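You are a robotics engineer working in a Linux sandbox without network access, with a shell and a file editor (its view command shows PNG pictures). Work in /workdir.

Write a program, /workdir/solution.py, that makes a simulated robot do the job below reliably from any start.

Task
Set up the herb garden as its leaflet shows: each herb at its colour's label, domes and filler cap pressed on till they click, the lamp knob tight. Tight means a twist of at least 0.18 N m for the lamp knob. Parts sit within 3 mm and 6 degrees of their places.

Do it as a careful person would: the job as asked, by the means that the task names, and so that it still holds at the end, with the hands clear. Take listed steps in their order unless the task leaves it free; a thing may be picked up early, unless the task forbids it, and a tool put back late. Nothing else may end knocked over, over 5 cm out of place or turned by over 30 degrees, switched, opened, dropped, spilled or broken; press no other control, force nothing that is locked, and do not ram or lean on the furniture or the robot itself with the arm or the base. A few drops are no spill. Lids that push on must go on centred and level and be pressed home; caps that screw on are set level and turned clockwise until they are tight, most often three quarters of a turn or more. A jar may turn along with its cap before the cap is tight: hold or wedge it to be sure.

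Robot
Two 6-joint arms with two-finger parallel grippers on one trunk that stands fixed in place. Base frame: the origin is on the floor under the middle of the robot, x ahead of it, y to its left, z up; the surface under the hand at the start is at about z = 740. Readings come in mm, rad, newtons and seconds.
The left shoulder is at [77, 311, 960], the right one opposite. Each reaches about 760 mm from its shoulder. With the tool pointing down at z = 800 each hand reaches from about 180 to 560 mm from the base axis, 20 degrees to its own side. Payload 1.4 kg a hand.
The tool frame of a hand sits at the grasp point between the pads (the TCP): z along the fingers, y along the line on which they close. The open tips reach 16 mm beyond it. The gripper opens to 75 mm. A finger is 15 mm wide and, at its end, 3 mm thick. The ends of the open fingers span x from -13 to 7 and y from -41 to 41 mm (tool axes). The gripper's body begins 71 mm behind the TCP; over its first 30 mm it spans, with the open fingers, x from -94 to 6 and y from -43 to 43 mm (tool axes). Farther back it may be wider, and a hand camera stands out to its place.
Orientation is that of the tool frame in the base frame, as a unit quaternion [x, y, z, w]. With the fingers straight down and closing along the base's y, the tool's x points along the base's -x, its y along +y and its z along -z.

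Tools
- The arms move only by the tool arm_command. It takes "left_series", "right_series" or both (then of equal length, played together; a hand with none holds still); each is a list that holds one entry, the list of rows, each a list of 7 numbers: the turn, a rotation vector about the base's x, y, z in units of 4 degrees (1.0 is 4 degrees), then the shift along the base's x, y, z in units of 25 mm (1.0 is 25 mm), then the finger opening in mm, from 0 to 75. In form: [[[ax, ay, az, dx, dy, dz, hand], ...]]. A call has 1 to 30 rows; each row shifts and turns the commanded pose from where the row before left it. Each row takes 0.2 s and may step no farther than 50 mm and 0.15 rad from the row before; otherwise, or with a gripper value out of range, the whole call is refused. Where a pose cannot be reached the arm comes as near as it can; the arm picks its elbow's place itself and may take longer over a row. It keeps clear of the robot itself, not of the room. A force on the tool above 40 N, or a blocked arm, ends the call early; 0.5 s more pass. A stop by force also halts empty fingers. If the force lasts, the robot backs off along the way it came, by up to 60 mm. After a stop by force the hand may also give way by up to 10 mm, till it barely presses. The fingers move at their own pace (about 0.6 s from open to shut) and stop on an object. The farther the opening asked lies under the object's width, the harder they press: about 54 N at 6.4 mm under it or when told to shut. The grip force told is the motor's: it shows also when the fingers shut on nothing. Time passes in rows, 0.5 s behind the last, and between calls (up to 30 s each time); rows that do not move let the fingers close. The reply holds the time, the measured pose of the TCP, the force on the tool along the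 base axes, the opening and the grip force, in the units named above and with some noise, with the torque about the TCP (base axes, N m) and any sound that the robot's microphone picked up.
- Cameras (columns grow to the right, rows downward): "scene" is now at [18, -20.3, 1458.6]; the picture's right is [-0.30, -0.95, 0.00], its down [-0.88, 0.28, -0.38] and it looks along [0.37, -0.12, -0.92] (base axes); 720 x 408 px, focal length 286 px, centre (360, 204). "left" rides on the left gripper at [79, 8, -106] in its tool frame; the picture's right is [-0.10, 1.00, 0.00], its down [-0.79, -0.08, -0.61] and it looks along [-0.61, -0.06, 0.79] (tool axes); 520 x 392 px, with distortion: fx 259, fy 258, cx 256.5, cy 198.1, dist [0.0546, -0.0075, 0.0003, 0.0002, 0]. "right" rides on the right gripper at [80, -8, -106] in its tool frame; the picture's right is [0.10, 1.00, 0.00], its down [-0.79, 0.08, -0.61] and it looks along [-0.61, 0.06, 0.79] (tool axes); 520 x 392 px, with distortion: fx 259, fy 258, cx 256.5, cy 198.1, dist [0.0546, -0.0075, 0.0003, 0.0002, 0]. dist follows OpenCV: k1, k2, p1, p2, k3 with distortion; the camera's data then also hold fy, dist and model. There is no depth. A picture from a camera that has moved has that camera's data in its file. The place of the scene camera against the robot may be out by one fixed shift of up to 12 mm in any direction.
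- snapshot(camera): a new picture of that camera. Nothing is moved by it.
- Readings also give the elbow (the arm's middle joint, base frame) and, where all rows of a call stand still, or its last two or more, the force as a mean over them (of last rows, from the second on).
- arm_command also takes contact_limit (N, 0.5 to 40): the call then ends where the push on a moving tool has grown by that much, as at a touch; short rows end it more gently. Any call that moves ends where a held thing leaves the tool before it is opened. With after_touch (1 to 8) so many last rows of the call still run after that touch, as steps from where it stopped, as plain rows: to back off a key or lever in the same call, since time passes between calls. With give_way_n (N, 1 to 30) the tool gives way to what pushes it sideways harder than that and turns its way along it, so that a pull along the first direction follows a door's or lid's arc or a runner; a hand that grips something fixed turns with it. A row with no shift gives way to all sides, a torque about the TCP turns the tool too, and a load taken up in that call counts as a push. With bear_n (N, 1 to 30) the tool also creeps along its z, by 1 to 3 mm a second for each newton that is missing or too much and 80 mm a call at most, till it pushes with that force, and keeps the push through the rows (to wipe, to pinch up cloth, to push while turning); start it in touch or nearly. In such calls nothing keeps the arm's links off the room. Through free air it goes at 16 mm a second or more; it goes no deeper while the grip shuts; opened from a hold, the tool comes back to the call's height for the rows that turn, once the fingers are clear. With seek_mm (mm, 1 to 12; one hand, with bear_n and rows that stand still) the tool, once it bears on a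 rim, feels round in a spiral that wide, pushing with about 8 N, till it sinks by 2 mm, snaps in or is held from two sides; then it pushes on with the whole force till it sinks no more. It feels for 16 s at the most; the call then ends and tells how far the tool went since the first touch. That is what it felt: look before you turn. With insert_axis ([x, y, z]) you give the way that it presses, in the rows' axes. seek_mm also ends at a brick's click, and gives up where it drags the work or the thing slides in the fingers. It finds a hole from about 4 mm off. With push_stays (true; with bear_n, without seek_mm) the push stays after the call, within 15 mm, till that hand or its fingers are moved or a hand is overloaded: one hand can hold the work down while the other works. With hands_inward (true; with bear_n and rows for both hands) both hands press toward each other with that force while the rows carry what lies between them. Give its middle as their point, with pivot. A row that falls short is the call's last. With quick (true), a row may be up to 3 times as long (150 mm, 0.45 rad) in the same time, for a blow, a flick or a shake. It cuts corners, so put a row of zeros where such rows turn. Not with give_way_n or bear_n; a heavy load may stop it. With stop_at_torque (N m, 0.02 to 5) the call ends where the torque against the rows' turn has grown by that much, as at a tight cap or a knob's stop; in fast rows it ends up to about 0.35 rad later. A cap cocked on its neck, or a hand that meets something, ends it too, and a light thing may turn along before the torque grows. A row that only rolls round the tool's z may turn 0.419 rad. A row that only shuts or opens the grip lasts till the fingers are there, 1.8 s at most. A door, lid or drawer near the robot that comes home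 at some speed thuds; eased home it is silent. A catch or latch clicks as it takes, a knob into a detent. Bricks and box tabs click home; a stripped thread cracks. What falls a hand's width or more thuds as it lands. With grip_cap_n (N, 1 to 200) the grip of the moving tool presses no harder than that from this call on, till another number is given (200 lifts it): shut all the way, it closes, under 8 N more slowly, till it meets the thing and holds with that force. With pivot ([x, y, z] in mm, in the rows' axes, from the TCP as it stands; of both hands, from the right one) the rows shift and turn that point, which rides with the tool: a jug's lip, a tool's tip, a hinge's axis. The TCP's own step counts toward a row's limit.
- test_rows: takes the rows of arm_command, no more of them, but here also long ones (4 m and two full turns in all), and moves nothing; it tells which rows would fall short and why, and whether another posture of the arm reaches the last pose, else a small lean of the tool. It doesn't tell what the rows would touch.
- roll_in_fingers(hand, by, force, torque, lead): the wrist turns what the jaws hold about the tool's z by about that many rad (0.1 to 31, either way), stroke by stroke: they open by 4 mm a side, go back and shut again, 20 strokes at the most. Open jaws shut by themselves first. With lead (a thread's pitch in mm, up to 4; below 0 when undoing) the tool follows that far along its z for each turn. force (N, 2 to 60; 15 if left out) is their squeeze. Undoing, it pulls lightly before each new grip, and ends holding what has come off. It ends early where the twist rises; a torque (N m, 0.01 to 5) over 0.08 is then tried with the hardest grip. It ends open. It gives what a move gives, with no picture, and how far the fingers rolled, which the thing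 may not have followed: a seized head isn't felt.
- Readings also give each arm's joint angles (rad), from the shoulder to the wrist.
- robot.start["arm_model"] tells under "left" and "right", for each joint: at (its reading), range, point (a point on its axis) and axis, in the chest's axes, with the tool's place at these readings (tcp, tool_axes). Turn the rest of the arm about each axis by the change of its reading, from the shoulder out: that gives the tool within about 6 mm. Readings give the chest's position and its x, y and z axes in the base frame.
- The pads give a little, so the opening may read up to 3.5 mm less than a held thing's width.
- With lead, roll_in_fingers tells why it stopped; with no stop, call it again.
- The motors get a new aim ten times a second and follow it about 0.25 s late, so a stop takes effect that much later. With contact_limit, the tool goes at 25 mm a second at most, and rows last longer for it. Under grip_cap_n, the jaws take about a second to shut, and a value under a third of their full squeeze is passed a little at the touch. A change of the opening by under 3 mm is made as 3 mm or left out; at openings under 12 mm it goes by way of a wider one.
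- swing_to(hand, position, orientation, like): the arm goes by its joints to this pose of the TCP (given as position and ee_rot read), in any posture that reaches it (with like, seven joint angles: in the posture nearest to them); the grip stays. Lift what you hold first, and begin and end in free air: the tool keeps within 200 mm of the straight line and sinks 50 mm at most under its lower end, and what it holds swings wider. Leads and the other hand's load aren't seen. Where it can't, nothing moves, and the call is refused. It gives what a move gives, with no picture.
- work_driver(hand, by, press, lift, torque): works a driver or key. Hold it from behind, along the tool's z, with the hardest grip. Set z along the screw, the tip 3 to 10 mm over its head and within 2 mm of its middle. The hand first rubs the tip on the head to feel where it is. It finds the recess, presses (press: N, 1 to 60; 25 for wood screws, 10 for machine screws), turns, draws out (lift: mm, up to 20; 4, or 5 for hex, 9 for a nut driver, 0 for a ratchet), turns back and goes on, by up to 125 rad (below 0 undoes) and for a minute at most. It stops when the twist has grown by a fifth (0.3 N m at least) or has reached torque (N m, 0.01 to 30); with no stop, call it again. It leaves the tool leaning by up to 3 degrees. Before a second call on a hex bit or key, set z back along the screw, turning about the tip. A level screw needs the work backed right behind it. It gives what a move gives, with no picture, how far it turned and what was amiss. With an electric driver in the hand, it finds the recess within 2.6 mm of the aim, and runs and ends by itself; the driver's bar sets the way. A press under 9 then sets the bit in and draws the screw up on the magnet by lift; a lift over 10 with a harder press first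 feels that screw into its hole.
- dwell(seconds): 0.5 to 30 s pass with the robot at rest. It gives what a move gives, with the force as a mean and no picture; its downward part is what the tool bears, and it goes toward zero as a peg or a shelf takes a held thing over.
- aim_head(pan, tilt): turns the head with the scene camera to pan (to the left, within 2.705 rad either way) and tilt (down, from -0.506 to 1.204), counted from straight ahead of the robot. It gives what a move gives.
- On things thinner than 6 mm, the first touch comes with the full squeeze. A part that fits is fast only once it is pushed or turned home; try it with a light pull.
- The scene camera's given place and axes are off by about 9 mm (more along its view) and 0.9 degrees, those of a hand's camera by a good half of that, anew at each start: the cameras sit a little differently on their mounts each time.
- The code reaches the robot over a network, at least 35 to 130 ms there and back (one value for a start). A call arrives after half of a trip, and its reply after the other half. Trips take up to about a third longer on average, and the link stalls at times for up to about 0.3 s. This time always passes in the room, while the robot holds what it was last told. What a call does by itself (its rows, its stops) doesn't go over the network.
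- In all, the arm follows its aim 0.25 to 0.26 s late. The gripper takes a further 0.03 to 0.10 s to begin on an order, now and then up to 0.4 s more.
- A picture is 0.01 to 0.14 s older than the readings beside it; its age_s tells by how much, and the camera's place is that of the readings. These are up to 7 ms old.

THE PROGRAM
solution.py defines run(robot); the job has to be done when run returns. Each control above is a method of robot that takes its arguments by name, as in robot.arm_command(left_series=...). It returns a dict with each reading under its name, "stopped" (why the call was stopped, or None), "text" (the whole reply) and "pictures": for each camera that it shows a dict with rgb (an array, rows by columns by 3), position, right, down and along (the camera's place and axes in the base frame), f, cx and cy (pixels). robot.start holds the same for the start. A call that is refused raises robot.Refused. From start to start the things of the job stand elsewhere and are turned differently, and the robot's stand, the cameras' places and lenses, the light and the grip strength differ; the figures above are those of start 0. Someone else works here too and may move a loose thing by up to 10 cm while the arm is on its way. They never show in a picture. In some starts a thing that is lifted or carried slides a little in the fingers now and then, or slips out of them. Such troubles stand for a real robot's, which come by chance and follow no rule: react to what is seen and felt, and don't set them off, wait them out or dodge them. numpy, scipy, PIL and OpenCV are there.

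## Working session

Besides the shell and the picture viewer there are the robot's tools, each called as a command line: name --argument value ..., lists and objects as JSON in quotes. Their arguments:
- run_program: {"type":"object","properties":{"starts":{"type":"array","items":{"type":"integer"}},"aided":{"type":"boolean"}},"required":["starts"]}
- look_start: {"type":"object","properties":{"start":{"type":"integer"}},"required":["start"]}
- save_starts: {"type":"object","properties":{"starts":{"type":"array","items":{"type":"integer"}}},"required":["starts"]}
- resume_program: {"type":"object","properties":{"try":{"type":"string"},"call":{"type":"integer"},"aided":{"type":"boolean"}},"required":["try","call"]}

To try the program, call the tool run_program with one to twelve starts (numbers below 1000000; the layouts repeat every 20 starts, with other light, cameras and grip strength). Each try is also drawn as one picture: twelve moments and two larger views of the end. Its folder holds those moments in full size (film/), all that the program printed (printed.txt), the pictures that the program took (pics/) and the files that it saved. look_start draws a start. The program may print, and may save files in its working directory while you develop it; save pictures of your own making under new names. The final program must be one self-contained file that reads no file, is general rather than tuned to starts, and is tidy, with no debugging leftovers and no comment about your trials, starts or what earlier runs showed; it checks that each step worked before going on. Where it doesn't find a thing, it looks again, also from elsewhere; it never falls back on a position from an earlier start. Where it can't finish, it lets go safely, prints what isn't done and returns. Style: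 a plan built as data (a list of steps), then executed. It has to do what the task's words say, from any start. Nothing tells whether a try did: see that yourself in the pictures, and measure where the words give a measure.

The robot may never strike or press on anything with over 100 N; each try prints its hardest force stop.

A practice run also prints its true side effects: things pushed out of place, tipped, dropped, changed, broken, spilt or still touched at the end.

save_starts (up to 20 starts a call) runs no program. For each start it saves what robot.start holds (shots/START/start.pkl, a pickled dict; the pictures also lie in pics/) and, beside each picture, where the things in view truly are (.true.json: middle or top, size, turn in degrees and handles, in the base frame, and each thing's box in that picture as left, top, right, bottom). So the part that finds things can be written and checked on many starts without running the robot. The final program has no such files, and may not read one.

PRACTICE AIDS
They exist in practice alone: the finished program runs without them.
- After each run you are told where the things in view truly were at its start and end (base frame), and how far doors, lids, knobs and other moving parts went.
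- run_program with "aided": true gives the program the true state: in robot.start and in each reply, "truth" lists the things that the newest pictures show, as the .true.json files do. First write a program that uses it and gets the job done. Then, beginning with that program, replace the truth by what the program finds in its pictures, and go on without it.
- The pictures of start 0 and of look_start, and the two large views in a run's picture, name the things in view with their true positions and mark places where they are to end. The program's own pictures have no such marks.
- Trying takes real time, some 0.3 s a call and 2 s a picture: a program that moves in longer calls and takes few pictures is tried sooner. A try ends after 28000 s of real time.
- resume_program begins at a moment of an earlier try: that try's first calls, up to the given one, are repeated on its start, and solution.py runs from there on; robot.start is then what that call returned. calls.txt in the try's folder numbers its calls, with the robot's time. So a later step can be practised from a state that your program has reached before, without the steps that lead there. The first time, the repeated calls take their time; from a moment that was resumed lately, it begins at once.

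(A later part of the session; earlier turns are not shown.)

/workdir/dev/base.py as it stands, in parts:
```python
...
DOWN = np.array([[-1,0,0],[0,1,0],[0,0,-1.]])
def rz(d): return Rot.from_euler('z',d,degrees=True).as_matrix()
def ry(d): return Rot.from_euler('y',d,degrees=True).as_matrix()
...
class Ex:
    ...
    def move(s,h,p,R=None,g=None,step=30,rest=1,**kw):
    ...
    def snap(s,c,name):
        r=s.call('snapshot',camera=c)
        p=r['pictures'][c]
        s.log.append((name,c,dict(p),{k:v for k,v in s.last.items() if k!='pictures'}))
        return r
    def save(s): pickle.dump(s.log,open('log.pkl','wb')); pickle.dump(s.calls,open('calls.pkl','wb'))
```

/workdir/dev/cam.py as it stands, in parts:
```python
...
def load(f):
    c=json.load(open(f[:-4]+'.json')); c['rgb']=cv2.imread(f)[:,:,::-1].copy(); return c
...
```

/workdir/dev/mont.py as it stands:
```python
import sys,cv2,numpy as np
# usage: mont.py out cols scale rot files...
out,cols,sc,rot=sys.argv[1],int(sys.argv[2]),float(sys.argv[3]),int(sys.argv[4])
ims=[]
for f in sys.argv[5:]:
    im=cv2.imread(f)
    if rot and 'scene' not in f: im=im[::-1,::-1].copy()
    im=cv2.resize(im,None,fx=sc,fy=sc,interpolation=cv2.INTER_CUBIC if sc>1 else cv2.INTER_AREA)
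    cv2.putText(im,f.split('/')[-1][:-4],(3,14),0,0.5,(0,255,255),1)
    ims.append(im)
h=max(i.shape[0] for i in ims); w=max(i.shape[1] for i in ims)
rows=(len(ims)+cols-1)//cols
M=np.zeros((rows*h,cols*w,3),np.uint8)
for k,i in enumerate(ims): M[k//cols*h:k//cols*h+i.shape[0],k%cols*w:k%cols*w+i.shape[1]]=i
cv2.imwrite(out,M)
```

```bash
cd /workdir; cat > dev/t7.py <<'E'
import sys; sys.path.insert(0,'/workdir/dev')
from base import *; from kin import *
np.set_printoptions(precision=1,suppress=True,linewidth=170,floatmode='fixed',sign=' ')
st=pickle.load(open('shots/2/start.pkl','rb'))
K=Kin(st,'left'); prev=None
C=pickle.load(open('runs/006_start2/calls.pkl','rb'))
f=lambda v:' '.join('%5.1f'%x for x in v)
for i,(n,kw,r,cmd) in enumerate(C[2:78]):
    q=np.array(r['left_joint angles'])[[0,1,3,4,5,6]]
    p=np.array(r['left_position']);R=Rot.from_quat(r['left_ee_rot']).as_matrix()
    qc,_=K.ik(*cmd['left'],q); qr,_=K.ik(p,R,q)
    if prev is not None and (i<27 or 50<i<66 or i>73): print(i,'cmd',f(cmd['left'][0]-[540,0,880]),'| at',f(p-[540,0,880]),'| dq',f(1000*(qr-prev)),'| lag',f(1000*(qc-qr)),'|',f(r['left_contact_force']))
    prev=qr
E
python3 dev/t7.py; python3 dev/mont.py pics/m.png 2 1 1 $(ls runs/006_start2/pics/*.png | grep -v 000_)
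```

```text
1 cmd   0.0   0.0   0.0 | at   2.4   1.4  10.5 | dq   0.2  18.7  36.4 -55.1   0.1   0.2 | lag   5.3  16.6   5.9  -6.6   5.4   6.8 |   0.2  -0.2   1.2
2 cmd   0.0   0.0  -3.0 | at   1.8   1.0   6.2 | dq   1.1   3.2  10.6 -11.7  -0.3  -0.9 | lag   4.2  15.5   3.5  -5.2   5.6   7.6 |   0.4   0.0   0.7
3 cmd   0.0   0.0  -6.0 | at   2.4   0.1   4.0 | dq   1.1   4.1   2.5  -8.8   1.6   2.7 | lag   3.1  13.7   9.0  -6.7   4.1   5.0 |  -1.1   0.3   1.7
4 cmd   0.0   0.0  -9.0 | at   1.9   0.9   0.5 | dq  -0.9   0.8  11.5  -9.9  -0.7  -0.1 | lag   4.1  15.2   5.3  -7.0   4.7   5.1 |  -1.2   1.0   1.2
5 cmd   0.0   0.0 -12.0 | at   2.8  -0.0  -1.4 | dq   0.0   4.8   0.2  -7.6  -2.3  -1.8 | lag   4.1  13.0  12.6  -9.5   7.0   6.9 |   0.7   0.2   0.8
6 cmd   0.0   0.0 -15.0 | at   2.0  -0.5  -5.4 | dq   2.2   3.2   9.4 -10.5   2.7   1.2 | lag   1.9  12.4  10.5  -8.9   4.3   5.7 |   2.7  -0.7   1.3
7 cmd   0.0   0.0 -18.0 | at   1.6   0.3  -9.8 | dq  -1.0   2.5  12.3 -12.3  -0.7  -0.2 | lag   2.9  12.8   5.3  -6.6   5.0   5.9 |  -0.6   1.0   1.3
8 cmd   0.0   0.0 -15.0 | at   1.6   0.5  -9.5 | dq  -0.3  -0.7   0.1   0.6  -0.2  -0.3 | lag   3.3  10.5  -1.5   2.4   5.3   6.1 |  -1.0   0.2   1.0
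9 cmd   0.0   0.0 -12.0 | at   1.2   0.2  -9.6 | dq   0.9  -0.8   1.8  -1.1   0.5   0.7 | lag   2.4   8.6 -10.5  13.3   4.7   5.4 |  -1.5   1.5   0.2
10 cmd   0.0   0.0  -9.0 | at  -0.1   0.9  -9.4 | dq   0.4  -0.9  -1.9   9.3   1.1   0.4 | lag   1.9   7.2 -16.7  14.5   3.5   5.0 |   1.1  -0.7  -0.2
11 cmd   0.0   0.0  -6.0 | at  -0.6   0.9  -8.3 | dq   0.2   0.7  -7.1  10.2  -0.7   0.3 | lag   1.7   4.2 -17.4  14.5   4.2   4.7 |  -2.2   2.6  -1.0
12 cmd   0.0   0.0  -3.0 | at  -0.3   0.7  -6.1 | dq  -0.6  -0.1  -8.5   8.6  -2.8  -1.7 | lag   2.3   2.0 -16.9  16.2   7.0   6.5 |  -5.9   2.3  -1.6
13 cmd   0.0   0.0   0.0 | at  -0.5   0.2  -3.3 | dq   1.6   0.7 -13.5  15.2   3.2   3.2 | lag   0.7  -0.7 -11.6  11.3   3.8   3.3 |  -1.7   1.6  -0.9
14 cmd   0.0   0.0   3.0 | at   0.0   0.6  -1.4 | dq  -1.2  -0.3  -7.2   7.5  -0.7  -1.0 | lag   1.9  -2.5 -12.9  14.3   4.5   4.3 |  -1.6   1.4  -1.4
15 cmd   0.0   0.0   6.0 | at  -1.3   1.0  -1.5 | dq   0.9   0.2  -2.7   8.9   1.4   0.9 | lag   1.0  -4.6 -18.9  15.9   3.1   3.4 |  -2.3   1.0  -1.5
16 cmd   0.0   0.0   9.0 | at  -2.1   1.4  -0.2 | dq  -0.2  -1.1  -4.7   9.9  -1.4  -1.9 | lag   1.1  -5.1 -23.1  16.6   4.5   5.3 |  -0.2   0.9  -0.8
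17 cmd   0.0   0.0  12.0 | at  -0.8   0.5   5.3 | dq   0.6  -2.3 -15.4  11.3   1.8   1.6 | lag   0.5  -4.4 -17.0  16.1   2.7   3.7 |  -1.8   1.8  -1.9
18 cmd   0.0   0.0  15.0 | at  -1.6   1.2   5.5 | dq  -0.7   1.2  -5.3  10.3  -1.4   0.1 | lag   1.3  -7.0 -21.1  16.7   4.1   3.6 |  -4.6   2.4  -1.0
19 cmd   0.0   0.0  18.0 | at  -1.8   0.9   8.1 | dq   0.7  -1.5  -7.7   9.2   0.4   0.6 | lag   0.6  -6.7 -23.1  18.4   3.7   3.0 |  -0.3   0.5  -1.4
20 cmd   0.0   0.0  15.0 | at  -1.6   0.9   8.2 | dq  -0.2   0.8  -1.8   1.0  -0.1  -0.2 | lag   0.8  -6.2 -11.6   6.5   3.8   3.2 |   1.1  -0.8  -0.6
21 cmd   0.0   0.0  12.0 | at  -0.9   0.4   8.5 | dq  -0.3  -0.5   1.5  -5.4  -2.0  -2.1 | lag   1.1  -4.3  -3.7   1.0   5.7   5.3 |   3.7  -1.8   0.3
22 cmd   0.0   0.0   9.0 | at  -0.4  -0.6   8.5 | dq   2.1   0.8  -0.1  -4.5   4.4   2.9 | lag  -1.1  -3.4   5.3  -5.0   1.3   2.4 |   0.9   0.5   1.8
23 cmd   0.0   0.0   6.0 | at   0.3  -0.4   6.3 | dq  -1.6   0.8   8.5 -12.0  -2.6  -1.4 | lag   0.5  -2.5   5.7  -3.6   4.0   3.7 |   2.8  -0.7   2.0
24 cmd   0.0   0.0   3.0 | at   0.1  -0.4   4.3 | dq   0.2   0.3   7.4  -7.8   0.1   0.2 | lag   0.3  -1.0   7.0  -6.4   3.9   3.6 |   2.5  -0.3   1.3
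25 cmd   0.0   0.0   0.0 | at   0.0  -0.9   1.9 | dq   1.2  -1.5  13.7 -16.1   1.5   0.9 | lag  -0.9   2.4   1.9  -0.9   2.3   2.6 |   4.0  -2.1  -0.2
26 cmd  -2.0   0.0   0.0 | at  -2.2   0.5  -3.7 | dq  -0.1   2.2  14.2  -5.6   0.3   0.7 | lag   1.2  -8.2   2.6  -2.1   3.2   3.6 |   2.5  -1.1   1.4
51 cmd   3.2   6.9   1.3 | at  -0.2   4.4   6.4 | dq  -4.2   5.5 -81.7 139.6   1.7 -115.4 | lag  -5.2  28.8 -37.4  24.1   3.8  -7.0 |  -5.5   2.1  -0.7
52 cmd  10.7 -14.0   6.9 | at  11.1 -11.3  12.8 | dq   4.8  53.5 -106.8  13.7  -9.1  79.1 | lag   1.6  22.6 -21.7   9.8  -7.5   7.1 |  -8.4   4.2  -1.6
53 cmd  -6.0  -2.3 -14.2 | at -11.1  -0.9 -26.4 | dq   5.7 -74.9 284.1 -187.9   7.3  11.5 | lag  -3.8 -16.8  -7.4  -6.0  -3.7   1.7 |   6.9  -3.4  -0.9
54 cmd   3.5  -3.5  14.9 | at   2.9  -4.1  25.5 | dq  10.2  25.5 -251.9 217.8  57.1 -19.9 | lag   1.1  37.0 -35.2  25.3   7.2  -6.3 |  -4.1   3.5  -0.8
55 cmd   5.7  -3.3 -10.9 | at   4.0  -5.5  -9.5 | dq  -3.1  19.5 105.4 -127.1 -21.3 -26.4 | lag  -6.3   6.7  -8.0   5.6  -7.8  -9.6 |   0.9  -0.1   2.0
56 cmd  -0.4  11.7  13.0 | at  -1.0   7.3   3.3 | dq -26.7 -61.8  60.5   2.3 -41.8  -5.4 | lag  -9.6 -25.0   9.8   5.1 -10.1  -9.1 |   7.3  -4.4  -0.4
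57 cmd   2.8  -4.9  -3.3 | at   3.4  -5.0   1.7 | dq  37.3  23.5 -26.5 -23.7  82.4  19.0 | lag   1.5  12.4  -7.3   6.5   4.3   0.5 |  -4.2   3.9   0.8
58 cmd -12.5  10.0   8.6 | at -12.1   4.1  -1.5 | dq -32.8 -32.4  54.4  28.7 -119.5 -26.2 | lag -10.3 -35.9  27.6  -4.5  -6.6  -6.8 |   6.1  -3.9  -0.2
59 cmd  -4.9 -10.5  -1.5 | at  -3.1 -12.8   6.2 | dq  42.9  21.2 -51.2 -22.1  87.2   1.4 | lag  -0.3   2.8  21.0 -12.3   2.0 -10.3 |  -4.2   3.3  -0.8
60 cmd  -2.9  -9.0 -12.3 | at   0.6 -13.4  -3.2 | dq  -2.1  14.5  15.4 -39.6  12.8  42.5 | lag  -2.4  -6.9  44.1 -26.1   4.3   7.0 |   1.3   0.5   1.0
61 cmd  -9.0  13.3  -4.0 | at -10.6  13.5 -14.4 | dq -47.4 -61.1 138.9 -37.8 -53.0  15.5 | lag  -2.5 -27.1  16.6 -16.8  -2.8   7.0 |   4.4  -2.5  -0.2
62 cmd  -1.8  13.6  -0.0 | at   0.7  10.8   6.9 | dq  -1.1   5.6 -85.2  51.7  15.4  -2.5 | lag   0.6   4.8  11.8   0.7   9.5   0.5 |  -3.8   1.9  -0.7
63 cmd  13.5  -1.2   7.7 | at  15.5   1.0  11.6 | dq   5.1  89.6 -179.7  92.6   7.9 -12.8 | lag   6.6  12.3 -11.8  11.5   5.0  -1.0 |  -5.6   3.6  -1.3
64 cmd  -2.6   7.0   6.3 | at  -2.8   8.3  -5.9 | dq  21.7 -57.6 160.5 -72.6  50.2 -19.9 | lag   5.3 -33.6  22.1 -17.8  11.4  -2.8 |   8.3  -4.0  -0.9
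65 cmd  12.8  14.0 -14.6 | at  16.3  10.4  -4.2 | dq -31.9  93.2 -180.0 100.3 -37.8   6.8 | lag  -3.6  10.5  12.6   3.3  -2.3   4.8 |  -7.3   3.5  -0.3
74 cmd  -2.8  12.3 -13.7 | at  -6.1  15.7 -28.8 | dq   6.0 -85.8 287.3 -172.0  70.1  34.2 | lag   2.3 -23.6  -7.0  -1.1   0.9   3.2 |   7.4  -3.9  -0.4
75 cmd  -2.8  12.3 -13.7 | at  -5.6  15.4 -27.5 | dq  -0.4  -2.9   1.5  -3.1  -2.0  -2.4 | lag   2.7 -20.7  -8.5   2.0   3.0   5.6 |   3.1  -0.9  -0.6
```

View /workdir/pics/m.png

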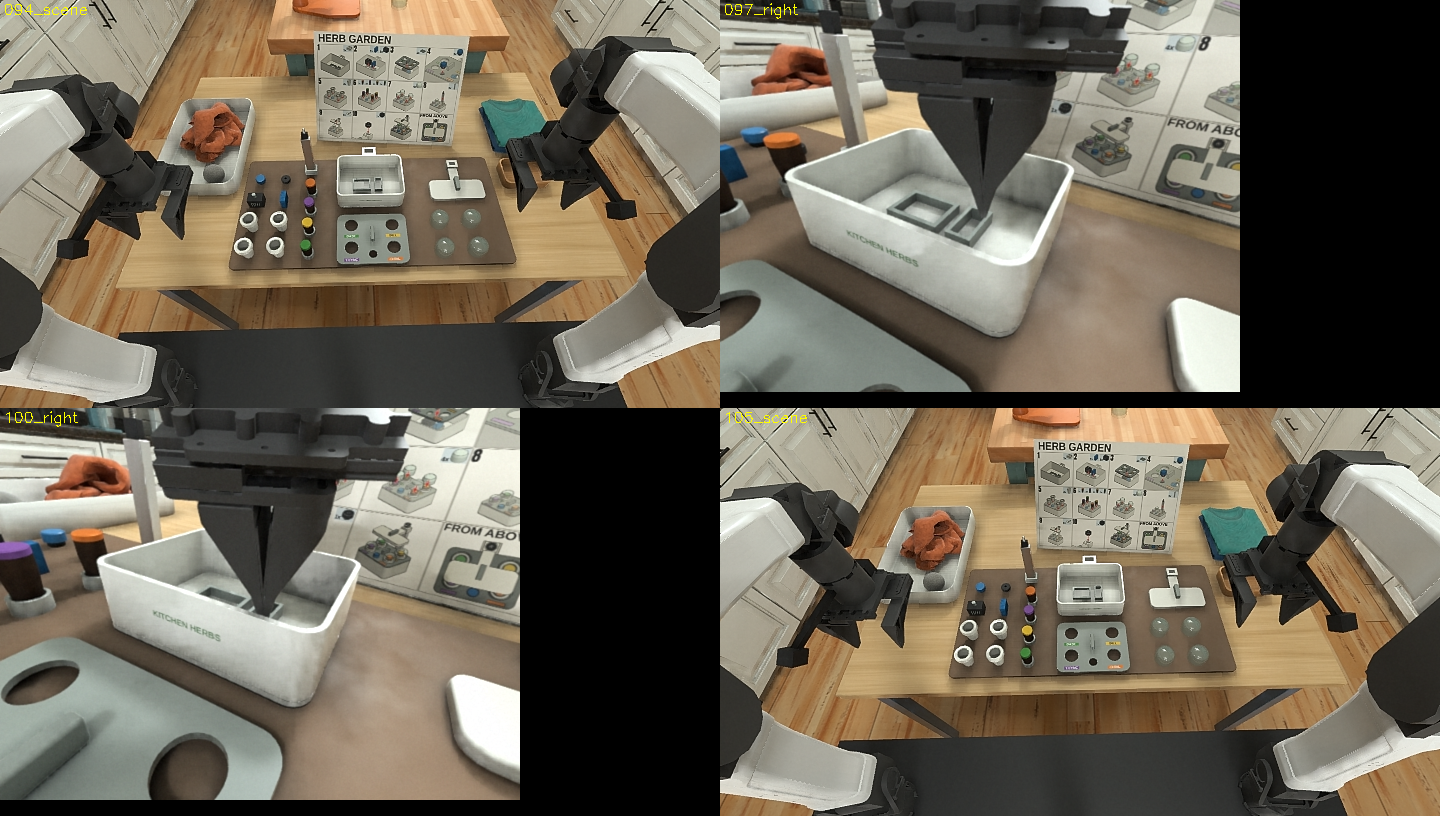

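```bash
cd /workdir; cat > solution.py <<'E'
import sys; sys.path.insert(0,'/workdir/dev')
from base import *; from kin import *
def run(robot):
    e=Ex(robot); e.quiet=True
    K={h:Kin(robot.start,h) for h in('left','right')}
    def view(h,p,yaw,pitch,name=None):
        R=rz(yaw)@ry(-pitch)@DOWN
        q,err=K[h].ik(np.array(p,float),R)
        if err>0.5: print('unreachable',h,p,yaw,pitch,err); return
        e.move(h,p,R,rest=2)
        if name: e.snap(h,name)
    for h,s in (('right',-1),('left',1)):
        view(h,[400,s*380,1050],0,40); view(h,[560,s*380,1050],0,70)
        for g in (75,48,24,0):
            e.move(h,e.cmd[h][0],g=g,rest=4); e.snap(h,'fingers')
        e.grip[h]=75
        view(h,[400,s*380,1050],0,40)
    if abs(robot.start['head pan, tilt'][0]-0.03)<0.003:
        view('right',[330,-200,960],0,0); view('right',[380,-70,900],0,0); e.snap('right','self')
        for p,y,t in [([380,150,950],-90,40),([330,130,900],-90,50),([330,150,1030],-90,30),([470,140,990],-110,35)]:
            view('left',[350,250,1000],-80,35); view('left',p,y,t,'cross')
        view('right',[380,-70,900],70,0); e.snap('right','self')
        for p,y,t in [([330,150,950],-90,40)]:
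            view('left',[350,250,1000],-80,35); view('left',p,y,t,'cross')
        view('right',[380,-110,900],-45,0); e.snap('right','self');e.snap('left','cross')
        view('right',[380,-70,900],0,0); e.move('right',e.cmd['right'][0],g=20,rest=4); e.snap('right','self');e.snap('left','cross')
        view('left',[300,350,1000],0,0)
        e.quiet=False
        R=rz(20)@ry(-20)@DOWN
        e.move('right',[520,-90,880],R,g=0)
        e.move('right',[520,-90,802],R); e.snap('right','in')
        for x in (480,465,450,440):
            r=e.move('right',[x,-90,802],R,step=6)
        e.snap('right','pulled')
        e.move('right',[520,-90,802],R); e.move('right',[520,-90,900])
    e.save()
E
```

```text
(no output)
```

run_program --starts '[1,3,4,5,6,7,8,9]'

```text
start 1: the program ran to its end; ended at 80 s after 58 calls; force stops 0; side effects: none; picture: runs/007_start1/film.png
truly, at the start (base frame, mm): water pump middle [510.0, 265.0, 771.0], turned -90.0 degrees; pump filter middle [510.0, 191.0, 766.0], turned -90.0 degrees; grow deck middle [393.0, -40.0, 763.0], turned -90.0 degrees; grow basket middle [434.0, 265.0, 773.0], turned -90.0 degrees; basil plug middle [357.0, 118.0, 777.0], turned -90.0 degrees; grow basket middle [434.0, 191.0, 773.0], turned -90.0 degrees; dill plug middle [417.0, 118.0, 777.0], turned -90.0 degrees; grow basket middle [362.0, 265.0, 773.0], turned -90.0 degrees; thyme plug middle [477.0, 118.0, 777.0], turned -90.0 degrees; grow basket middle [362.0, 191.0, 773.0], turned -90.0 degrees; chive plug middle [537.0, 118.0, 777.0], turned -90.0 degrees; lamp mast middle [617.0, 125.0, 833.0], turned -90.0 degrees; grow lamp middle [570.0, -280.0, 762.0], turned -90.0 degrees; filler cap middle [582.0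, 265.0, 759.0], turned -90.0 degrees; grow dome middle [360.0, -215.0, 767.0], turned -90.0 degrees; grow dome middle [360.0, -297.0, 767.0], turned -90.0 degrees
truly, at the end (base frame, mm): water pump middle [510.0, 265.0, 771.0], turned -90.0 degrees; pump filter middle [510.0, 191.0, 766.0], turned -90.0 degrees; grow deck middle [393.0, -40.0, 763.0], turned -90.0 degrees; grow basket middle [434.0, 265.0, 773.0], turned -90.0 degrees; basil plug middle [357.0, 118.0, 777.0], turned -90.0 degrees; grow basket middle [434.0, 191.0, 773.0], turned -90.0 degrees; dill plug middle [417.0, 118.0, 777.0], turned -90.0 degrees; grow basket middle [362.0, 265.0, 773.0], turned -90.0 degrees; thyme plug middle [477.0, 118.0, 777.0], turned -90.0 degrees; grow basket middle [362.0, 191.0, 773.0], turned -90.0 degrees; chive plug middle [537.0, 118.0, 777.0], turned -90.0 degrees; lamp mast middle [617.0, 125.0, 833.0], turned -90.0 degrees; grow lamp middle [570.0, -280.0, 762.0], turned -90.0 degrees; filler cap middle [582.0, 265.0, 759.0], turned -90.0 degrees; grow dome middle [360.0, -215.0, 767.0], turned -90.0 degrees; grow dome middle [360.0, -297.0, 767.0], turned -90.0 degrees
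unreachable left [470, 140, 990] -110 35 71.91817494292602
move right [520 -90 880] err [-2.5  0.   3.6] [-0.4  0.2 -0.1] F [-3.8, -1.8, -0.5] stop None [] dt 2.0
move right [520 -90 802] err [3.2 3.3 8.2] [-0.  -0.6 -0. ] F [-0.3, 0.4, 0.7] stop None [] dt 1.3
move right [480 -90 802] err [20.2  0.9  2.2] [ 0.7 -3.5 -0.6] F [5.9, 1.3, 0.0] stop None [] dt 5.0
move right [465 -90 802] err [25.9  2.4  8.2] [ 0.9 -5.2 -0.9] F [7.2, 1.0, -0.2] stop None [] dt 4.3
move right [450 -90 802] err [31.2  4.1 12.5] [ 1.3 -6.4 -1. ] F [5.5, -0.5, 0.6] stop None [] dt 4.0
move right [440 -90 802] err [35.   4.6 14.7] [ 1.6 -7.3 -1.2] F [5.8, 1.3, 1.6] stop None [] dt 2.9
move right [520 -90 802] err [1.4 2.9 5.4] [ 0.  -0.8 -0.1] F [-4.9, -1.4, 0.2] stop None [] dt 2.1
move right [520 -90 900] err [ -0.5   0.4 -10.6] [-0.8  0.8  0. ] F [-0.7, 0.8, -1.0] stop None [] dt 1.7

start 3: the program ran to its end; ended at 28 s after 22 calls; force stops 0; side effects: none; picture: runs/007_start3/film.png
truly, at the start (base frame, mm): water pump middle [510.0, 265.0, 771.0], turned -90.0 degrees; pump filter middle [510.0, 191.0, 766.0], turned -90.0 degrees; grow deck middle [393.0, -40.0, 763.0], turned -90.0 degrees; grow basket middle [434.0, 265.0, 773.0], turned -90.0 degrees; basil plug middle [357.0, 118.0, 777.0], turned -90.0 degrees; grow basket middle [434.0, 191.0, 773.0], turned -90.0 degrees; dill plug middle [417.0, 118.0, 777.0], turned -90.0 degrees; grow basket middle [362.0, 265.0, 773.0], turned -90.0 degrees; thyme plug middle [477.0, 118.0, 777.0], turned -90.0 degrees; grow basket middle [362.0, 191.0, 773.0], turned -90.0 degrees; chive plug middle [537.0, 118.0, 777.0], turned -90.0 degrees; lamp mast middle [617.0, 125.0, 833.0], turned -90.0 degrees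; grow lamp middle [570.0, -280.0, 762.0], turned -90.0 degrees; filler cap middle [582.0, 265.0, 759.0], turned -90.0 degrees; grow dome middle [360.0, -215.0, 767.0], turned -90.0 degrees; grow dome middle [360.0, -297.0, 767.0], turned -90.0 degrees
truly, at the end (base frame, mm): water pump middle [510.0, 265.0, 771.0], turned -90.0 degrees; pump filter middle [510.0, 191.0, 766.0], turned -90.0 degrees; grow deck middle [393.0, -40.0, 763.0], turned -90.0 degrees; grow basket middle [434.0, 265.0, 773.0], turned -90.0 degrees; basil plug middle [357.0, 118.0, 777.0], turned -90.0 degrees; grow basket middle [434.0, 191.0, 773.0], turned -90.0 degrees; dill plug middle [417.0, 118.0, 777.0], turned -90.0 degrees; grow basket middle [362.0, 265.0, 773.0], turned -90.0 degrees; thyme plug middle [477.0, 118.0, 777.0], turned -90.0 degrees; grow basket middle [362.0, 191.0, 773.0], turned -90.0 degrees; chive plug middle [537.0, 118.0, 777.0], turned -90.0 degrees; lamp mast middle [617.0, 125.0, 833.0], turned -90.0 degrees; grow lamp middle [570.0, -280.0, 762.0], turned -90.0 degrees; filler cap middle [582.0, 265.0, 759.0], turned -90.0 degrees; grow dome middle [360.0, -215.0, 767.0], turned -90.0 degrees; grow dome middle [360.0, -297.0, 767.0], turned -90.0 degrees

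start 4: the program ran to its end; ended at 29 s after 22 calls; force stops 0; side effects: none; picture: runs/007_start4/film.png
truly, at the start (base frame, mm): water pump middle [510.0, 265.0, 771.0], turned -90.0 degrees; pump filter middle [510.0, 191.0, 766.0], turned -90.0 degrees; grow deck middle [393.0, -40.0, 763.0], turned -90.0 degrees; grow basket middle [434.0, 265.0, 773.0], turned -90.0 degrees; basil plug middle [357.0, 118.0, 777.0], turned -90.0 degrees; grow basket middle [434.0, 191.0, 773.0], turned -90.0 degrees; dill plug middle [417.0, 118.0, 777.0], turned -90.0 degrees; grow basket middle [362.0, 265.0, 773.0], turned -90.0 degrees; thyme plug middle [477.0, 118.0, 777.0], turned -90.0 degrees; grow basket middle [362.0, 191.0, 773.0], turned -90.0 degrees; chive plug middle [537.0, 118.0, 777.0], turned -90.0 degrees; lamp mast middle [617.0, 125.0, 833.0], turned -90.0 degrees; grow lamp middle [570.0, -280.0, 762.0], turned -90.0 degrees; filler cap middle [582.0, 265.0, 759.0], turned -90.0 degrees; grow dome middle [360.0, -215.0, 767.0], turned -90.0 degrees; grow dome middle [360.0, -297.0, 767.0], turned -90.0 degrees
truly, at the end (base frame, mm): water pump middle [510.0, 265.0, 771.0], turned -90.0 degrees; pump filter middle [510.0, 191.0, 766.0], turned -90.0 degrees; grow deck middle [393.0, -40.0, 763.0], turned -90.0 degrees; grow basket middle [434.0, 265.0, 773.0], turned -90.0 degrees; basil plug middle [357.0, 118.0, 777.0], turned -90.0 degrees; grow basket middle [434.0, 191.0, 773.0], turned -90.0 degrees; dill plug middle [417.0, 118.0, 777.0], turned -90.0 degrees; grow basket middle [362.0, 265.0, 773.0], turned -90.0 degrees; thyme plug middle [477.0, 118.0, 777.0], turned -90.0 degrees; grow basket middle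 [362.0, 191.0, 773.0], turned -90.0 degrees; chive plug middle [537.0, 118.0, 777.0], turned -90.0 degrees; lamp mast middle [617.0, 125.0, 833.0], turned -90.0 degrees; grow lamp middle [570.0, -280.0, 762.0], turned -90.0 degrees; filler cap middle [582.0, 265.0, 759.0], turned -90.0 degrees; grow dome middle [360.0, -215.0, 767.0], turned -90.0 degrees; grow dome middle [360.0, -297.0, 767.0], turned -90.0 degrees

start 5: the program ran to its end; ended at 29 s after 22 calls; force stops 0; side effects: none; picture: runs/007_start5/film.png
truly, at the start (base frame, mm): water pump middle [510.0, 265.0, 771.0], turned -90.0 degrees; pump filter middle [510.0, 191.0, 766.0], turned -90.0 degrees; grow deck middle [393.0, -40.0, 763.0], turned -90.0 degrees; grow basket middle [434.0, 265.0, 773.0], turned -90.0 degrees; basil plug middle [357.0, 118.0, 777.0], turned -90.0 degrees; grow basket middle [434.0, 191.0, 773.0], turned -90.0 degrees; dill plug middle [417.0, 118.0, 777.0], turned -90.0 degrees; grow basket middle [362.0, 265.0, 773.0], turned -90.0 degrees; thyme plug middle [477.0, 118.0, 777.0], turned -90.0 degrees; grow basket middle [362.0, 191.0, 773.0], turned -90.0 degrees; chive plug middle [537.0, 118.0, 777.0], turned -90.0 degrees; lamp mast middle [617.0, 125.0, 833.0], turned -90.0 degrees; grow lamp middle [570.0, -280.0, 762.0], turned -90.0 degrees; filler cap middle [582.0, 265.0, 759.0], turned -90.0 degrees; grow dome middle [360.0, -215.0, 767.0], turned -90.0 degrees; grow dome middle [360.0, -297.0, 767.0], turned -90.0 degrees
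truly, at the end (base frame, mm): water pump middle [510.0, 265.0, 771.0], turned -90.0 degrees; pump filter middle [510.0, 191.0, 766.0], turned -90.0 degrees; grow deck middle [393.0, -40.0, 763.0], turned -90.0 degrees; grow basket middle [434.0, 265.0, 773.0], turned -90.0 degrees; basil plug middle [357.0, 118.0, 777.0], turned -90.0 degrees; grow basket middle [434.0, 191.0, 773.0], turned -90.0 degrees; dill plug middle [417.0, 118.0, 777.0], turned -90.0 degrees; grow basket middle [362.0, 265.0, 773.0], turned -90.0 degrees; thyme plug middle [477.0, 118.0, 777.0], turned -90.0 degrees; grow basket middle [362.0, 191.0, 773.0], turned -90.0 degrees; chive plug middle [537.0, 118.0, 777.0], turned -90.0 degrees; lamp mast middle [617.0, 125.0, 833.0], turned -90.0 degrees; grow lamp middle [570.0, -280.0, 762.0], turned -90.0 degrees; filler cap middle [582.0, 265.0, 759.0], turned -90.0 degrees; grow dome middle [360.0, -215.0, 767.0], turned -90.0 degrees; grow dome middle [360.0, -297.0, 767.0], turned -90.0 degrees

start 6: the program ran to its end; ended at 29 s after 22 calls; force stops 0; side effects: none; picture: runs/007_start6/film.png
truly, at the start (base frame, mm): water pump middle [510.0, 265.0, 771.0], turned -90.0 degrees; pump filter middle [510.0, 191.0, 766.0], turned -90.0 degrees; grow deck middle [393.0, -40.0, 763.0], turned -90.0 degrees; grow basket middle [434.0, 265.0, 773.0], turned -90.0 degrees; basil plug middle [357.0, 118.0, 777.0], turned -90.0 degrees; grow basket middle [434.0, 191.0, 773.0], turned -90.0 degrees; dill plug middle [417.0, 118.0, 777.0], turned -90.0 degrees; grow basket middle [362.0, 265.0, 773.0], turned -90.0 degrees; thyme plug middle [477.0, 118.0, 777.0], turned -90.0 degrees; grow basket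 middle [362.0, 191.0, 773.0], turned -90.0 degrees; chive plug middle [537.0, 118.0, 777.0], turned -90.0 degrees; lamp mast middle [617.0, 125.0, 833.0], turned -90.0 degrees; grow lamp middle [570.0, -280.0, 762.0], turned -90.0 degrees; filler cap middle [582.0, 265.0, 759.0], turned -90.0 degrees; grow dome middle [360.0, -215.0, 767.0], turned -90.0 degrees; grow dome middle [360.0, -297.0, 767.0], turned -90.0 degrees
truly, at the end (base frame, mm): water pump middle [510.0, 265.0, 771.0], turned -90.0 degrees; pump filter middle [510.0, 191.0, 766.0], turned -90.0 degrees; grow deck middle [393.0, -40.0, 763.0], turned -90.0 degrees; grow basket middle [434.0, 265.0, 773.0], turned -90.0 degrees; basil plug middle [357.0, 118.0, 777.0], turned -90.0 degrees; grow basket middle [434.0, 191.0, 773.0], turned -90.0 degrees; dill plug middle [417.0, 118.0, 777.0], turned -90.0 degrees; grow basket middle [362.0, 265.0, 773.0], turned -90.0 degrees; thyme plug middle [477.0, 118.0, 777.0], turned -90.0 degrees; grow basket middle [362.0, 191.0, 773.0], turned -90.0 degrees; chive plug middle [537.0, 118.0, 777.0], turned -90.0 degrees; lamp mast middle [617.0, 125.0, 833.0], turned -90.0 degrees; grow lamp middle [570.0, -280.0, 762.0], turned -90.0 degrees; filler cap middle [582.0, 265.0, 759.0], turned -90.0 degrees; grow dome middle [360.0, -215.0, 767.0], turned -90.0 degrees; grow dome middle [360.0, -297.0, 767.0], turned -90.0 degrees

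start 7: the program ran to its end; ended at 28 s after 22 calls; force stops 0; side effects: none; picture: runs/007_start7/film.png
truly, at the start (base frame, mm): water pump middle [510.0, 265.0, 771.0], turned -90.0 degrees; pump filter middle [510.0, 191.0, 766.0], turned -90.0 degrees; grow deck middle [393.0, -40.0, 763.0], turned -90.0 degrees; grow basket middle [434.0, 265.0, 773.0], turned -90.0 degrees; basil plug middle [357.0, 118.0, 777.0], turned -90.0 degrees; grow basket middle [434.0, 191.0, 773.0], turned -90.0 degrees; dill plug middle [417.0, 118.0, 777.0], turned -90.0 degrees; grow basket middle [362.0, 265.0, 773.0], turned -90.0 degrees; thyme plug middle [477.0, 118.0, 777.0], turned -90.0 degrees; grow basket middle [362.0, 191.0, 773.0], turned -90.0 degrees; chive plug middle [537.0, 118.0, 777.0], turned -90.0 degrees; lamp mast middle [617.0, 125.0, 833.0], turned -90.0 degrees; grow lamp middle [570.0, -280.0, 762.0], turned -90.0 degrees; filler cap middle [582.0, 265.0, 759.0], turned -90.0 degrees; grow dome middle [360.0, -215.0, 767.0], turned -90.0 degrees; grow dome middle [360.0, -297.0, 767.0], turned -90.0 degrees
truly, at the end (base frame, mm): water pump middle [510.0, 265.0, 771.0], turned -90.0 degrees; pump filter middle [510.0, 191.0, 766.0], turned -90.0 degrees; grow deck middle [393.0, -40.0, 763.0], turned -90.0 degrees; grow basket middle [434.0, 265.0, 773.0], turned -90.0 degrees; basil plug middle [357.0, 118.0, 777.0], turned -90.0 degrees; grow basket middle [434.0, 191.0, 773.0], turned -90.0 degrees; dill plug middle [417.0, 118.0, 777.0], turned -90.0 degrees; grow basket middle [362.0, 265.0, 773.0], turned -90.0 degrees; thyme plug middle [477.0, 118.0, 777.0], turned -90.0 degrees; grow basket middle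 [362.0, 191.0, 773.0], turned -90.0 degrees; chive plug middle [537.0, 118.0, 777.0], turned -90.0 degrees; lamp mast middle [617.0, 125.0, 833.0], turned -90.0 degrees; grow lamp middle [570.0, -280.0, 762.0], turned -90.0 degrees; filler cap middle [582.0, 265.0, 759.0], turned -90.0 degrees; grow dome middle [360.0, -215.0, 767.0], turned -90.0 degrees; grow dome middle [360.0, -297.0, 767.0], turned -90.0 degrees

start 8: the program ran to its end; ended at 29 s after 22 calls; force stops 0; side effects: none; picture: runs/007_start8/film.png
truly, at the start (base frame, mm): water pump middle [510.0, 265.0, 771.0], turned -90.0 degrees; pump filter middle [510.0, 191.0, 766.0], turned -90.0 degrees; grow deck middle [393.0, -40.0, 763.0], turned -90.0 degrees; grow basket middle [434.0, 265.0, 773.0], turned -90.0 degrees; basil plug middle [357.0, 118.0, 777.0], turned -90.0 degrees; grow basket middle [434.0, 191.0, 773.0], turned -90.0 degrees; dill plug middle [417.0, 118.0, 777.0], turned -90.0 degrees; grow basket middle [362.0, 265.0, 773.0], turned -90.0 degrees; thyme plug middle [477.0, 118.0, 777.0], turned -90.0 degrees; grow basket middle [362.0, 191.0, 773.0], turned -90.0 degrees; chive plug middle [537.0, 118.0, 777.0], turned -90.0 degrees; lamp mast middle [617.0, 125.0, 833.0], turned -90.0 degrees; grow lamp middle [570.0, -280.0, 762.0], turned -90.0 degrees; filler cap middle [582.0, 265.0, 759.0], turned -90.0 degrees; grow dome middle [360.0, -215.0, 767.0], turned -90.0 degrees; grow dome middle [360.0, -297.0, 767.0], turned -90.0 degrees
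truly, at the end (base frame, mm): water pump middle [510.0, 265.0, 771.0], turned -90.0 degrees; pump filter middle [510.0, 191.0, 766.0], turned -90.0 degrees; grow deck middle [393.0, -40.0, 763.0], turned -90.0 degrees; grow basket middle [434.0, 265.0, 773.0], turned -90.0 degrees; basil plug middle [357.0, 118.0, 777.0], turned -90.0 degrees; grow basket middle [434.0, 191.0, 773.0], turned -90.0 degrees; dill plug middle [417.0, 118.0, 777.0], turned -90.0 degrees; grow basket middle [362.0, 265.0, 773.0], turned -90.0 degrees; thyme plug middle [477.0, 118.0, 777.0], turned -90.0 degrees; grow basket middle [362.0, 191.0, 773.0], turned -90.0 degrees; chive plug middle [537.0, 118.0, 777.0], turned -90.0 degrees; lamp mast middle [617.0, 125.0, 833.0], turned -90.0 degrees; grow lamp middle [570.0, -280.0, 762.0], turned -90.0 degrees; filler cap middle [582.0, 265.0, 759.0], turned -90.0 degrees; grow dome middle [360.0, -215.0, 767.0], turned -90.0 degrees; grow dome middle [360.0, -297.0, 767.0], turned -90.0 degrees

start 9: the program ran to its end; ended at 29 s after 22 calls; force stops 0; side effects: none; picture: runs/007_start9/film.png
truly, at the start (base frame, mm): water pump middle [510.0, 265.0, 771.0], turned -90.0 degrees; pump filter middle [510.0, 191.0, 766.0], turned -90.0 degrees; grow deck middle [393.0, -40.0, 763.0], turned -90.0 degrees; grow basket middle [434.0, 265.0, 773.0], turned -90.0 degrees; basil plug middle [357.0, 118.0, 777.0], turned -90.0 degrees; grow basket middle [434.0, 191.0, 773.0], turned -90.0 degrees; dill plug middle [417.0, 118.0, 777.0], turned -90.0 degrees; grow basket middle [362.0, 265.0, 773.0], turned -90.0 degrees; thyme plug middle [477.0, 118.0, 777.0], turned -90.0 degrees; grow basket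 middle [362.0, 191.0, 773.0], turned -90.0 degrees; chive plug middle [537.0, 118.0, 777.0], turned -90.0 degrees; lamp mast middle [617.0, 125.0, 833.0], turned -90.0 degrees; grow lamp middle [570.0, -280.0, 762.0], turned -90.0 degrees; filler cap middle [582.0, 265.0, 759.0], turned -90.0 degrees; grow dome middle [360.0, -215.0, 767.0], turned -90.0 degrees; grow dome middle [360.0, -297.0, 767.0], turned -90.0 degrees
truly, at the end (base frame, mm): water pump middle [510.0, 265.0, 771.0], turned -90.0 degrees; pump filter middle [510.0, 191.0, 766.0], turned -90.0 degrees; grow deck middle [393.0, -40.0, 763.0], turned -90.0 degrees; grow basket middle [434.0, 265.0, 773.0], turned -90.0 degrees; basil plug middle [357.0, 118.0, 777.0], turned -90.0 degrees; grow basket middle [434.0, 191.0, 773.0], turned -90.0 degrees; dill plug middle [417.0, 118.0, 777.0], turned -90.0 degrees; grow basket middle [362.0, 265.0, 773.0], turned -90.0 degrees; thyme plug middle [477.0, 118.0, 777.0], turned -90.0 degrees; grow basket middle [362.0, 191.0, 773.0], turned -90.0 degrees; chive plug middle [537.0, 118.0, 777.0], turned -90.0 degrees; lamp mast middle [617.0, 125.0, 833.0], turned -90.0 degrees; grow lamp middle [570.0, -280.0, 762.0], turned -90.0 degrees; filler cap middle [582.0, 265.0, 759.0], turned -90.0 degrees; grow dome middle [360.0, -215.0, 767.0], turned -90.0 degrees; grow dome middle [360.0, -297.0, 767.0], turned -90.0 degrees
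```

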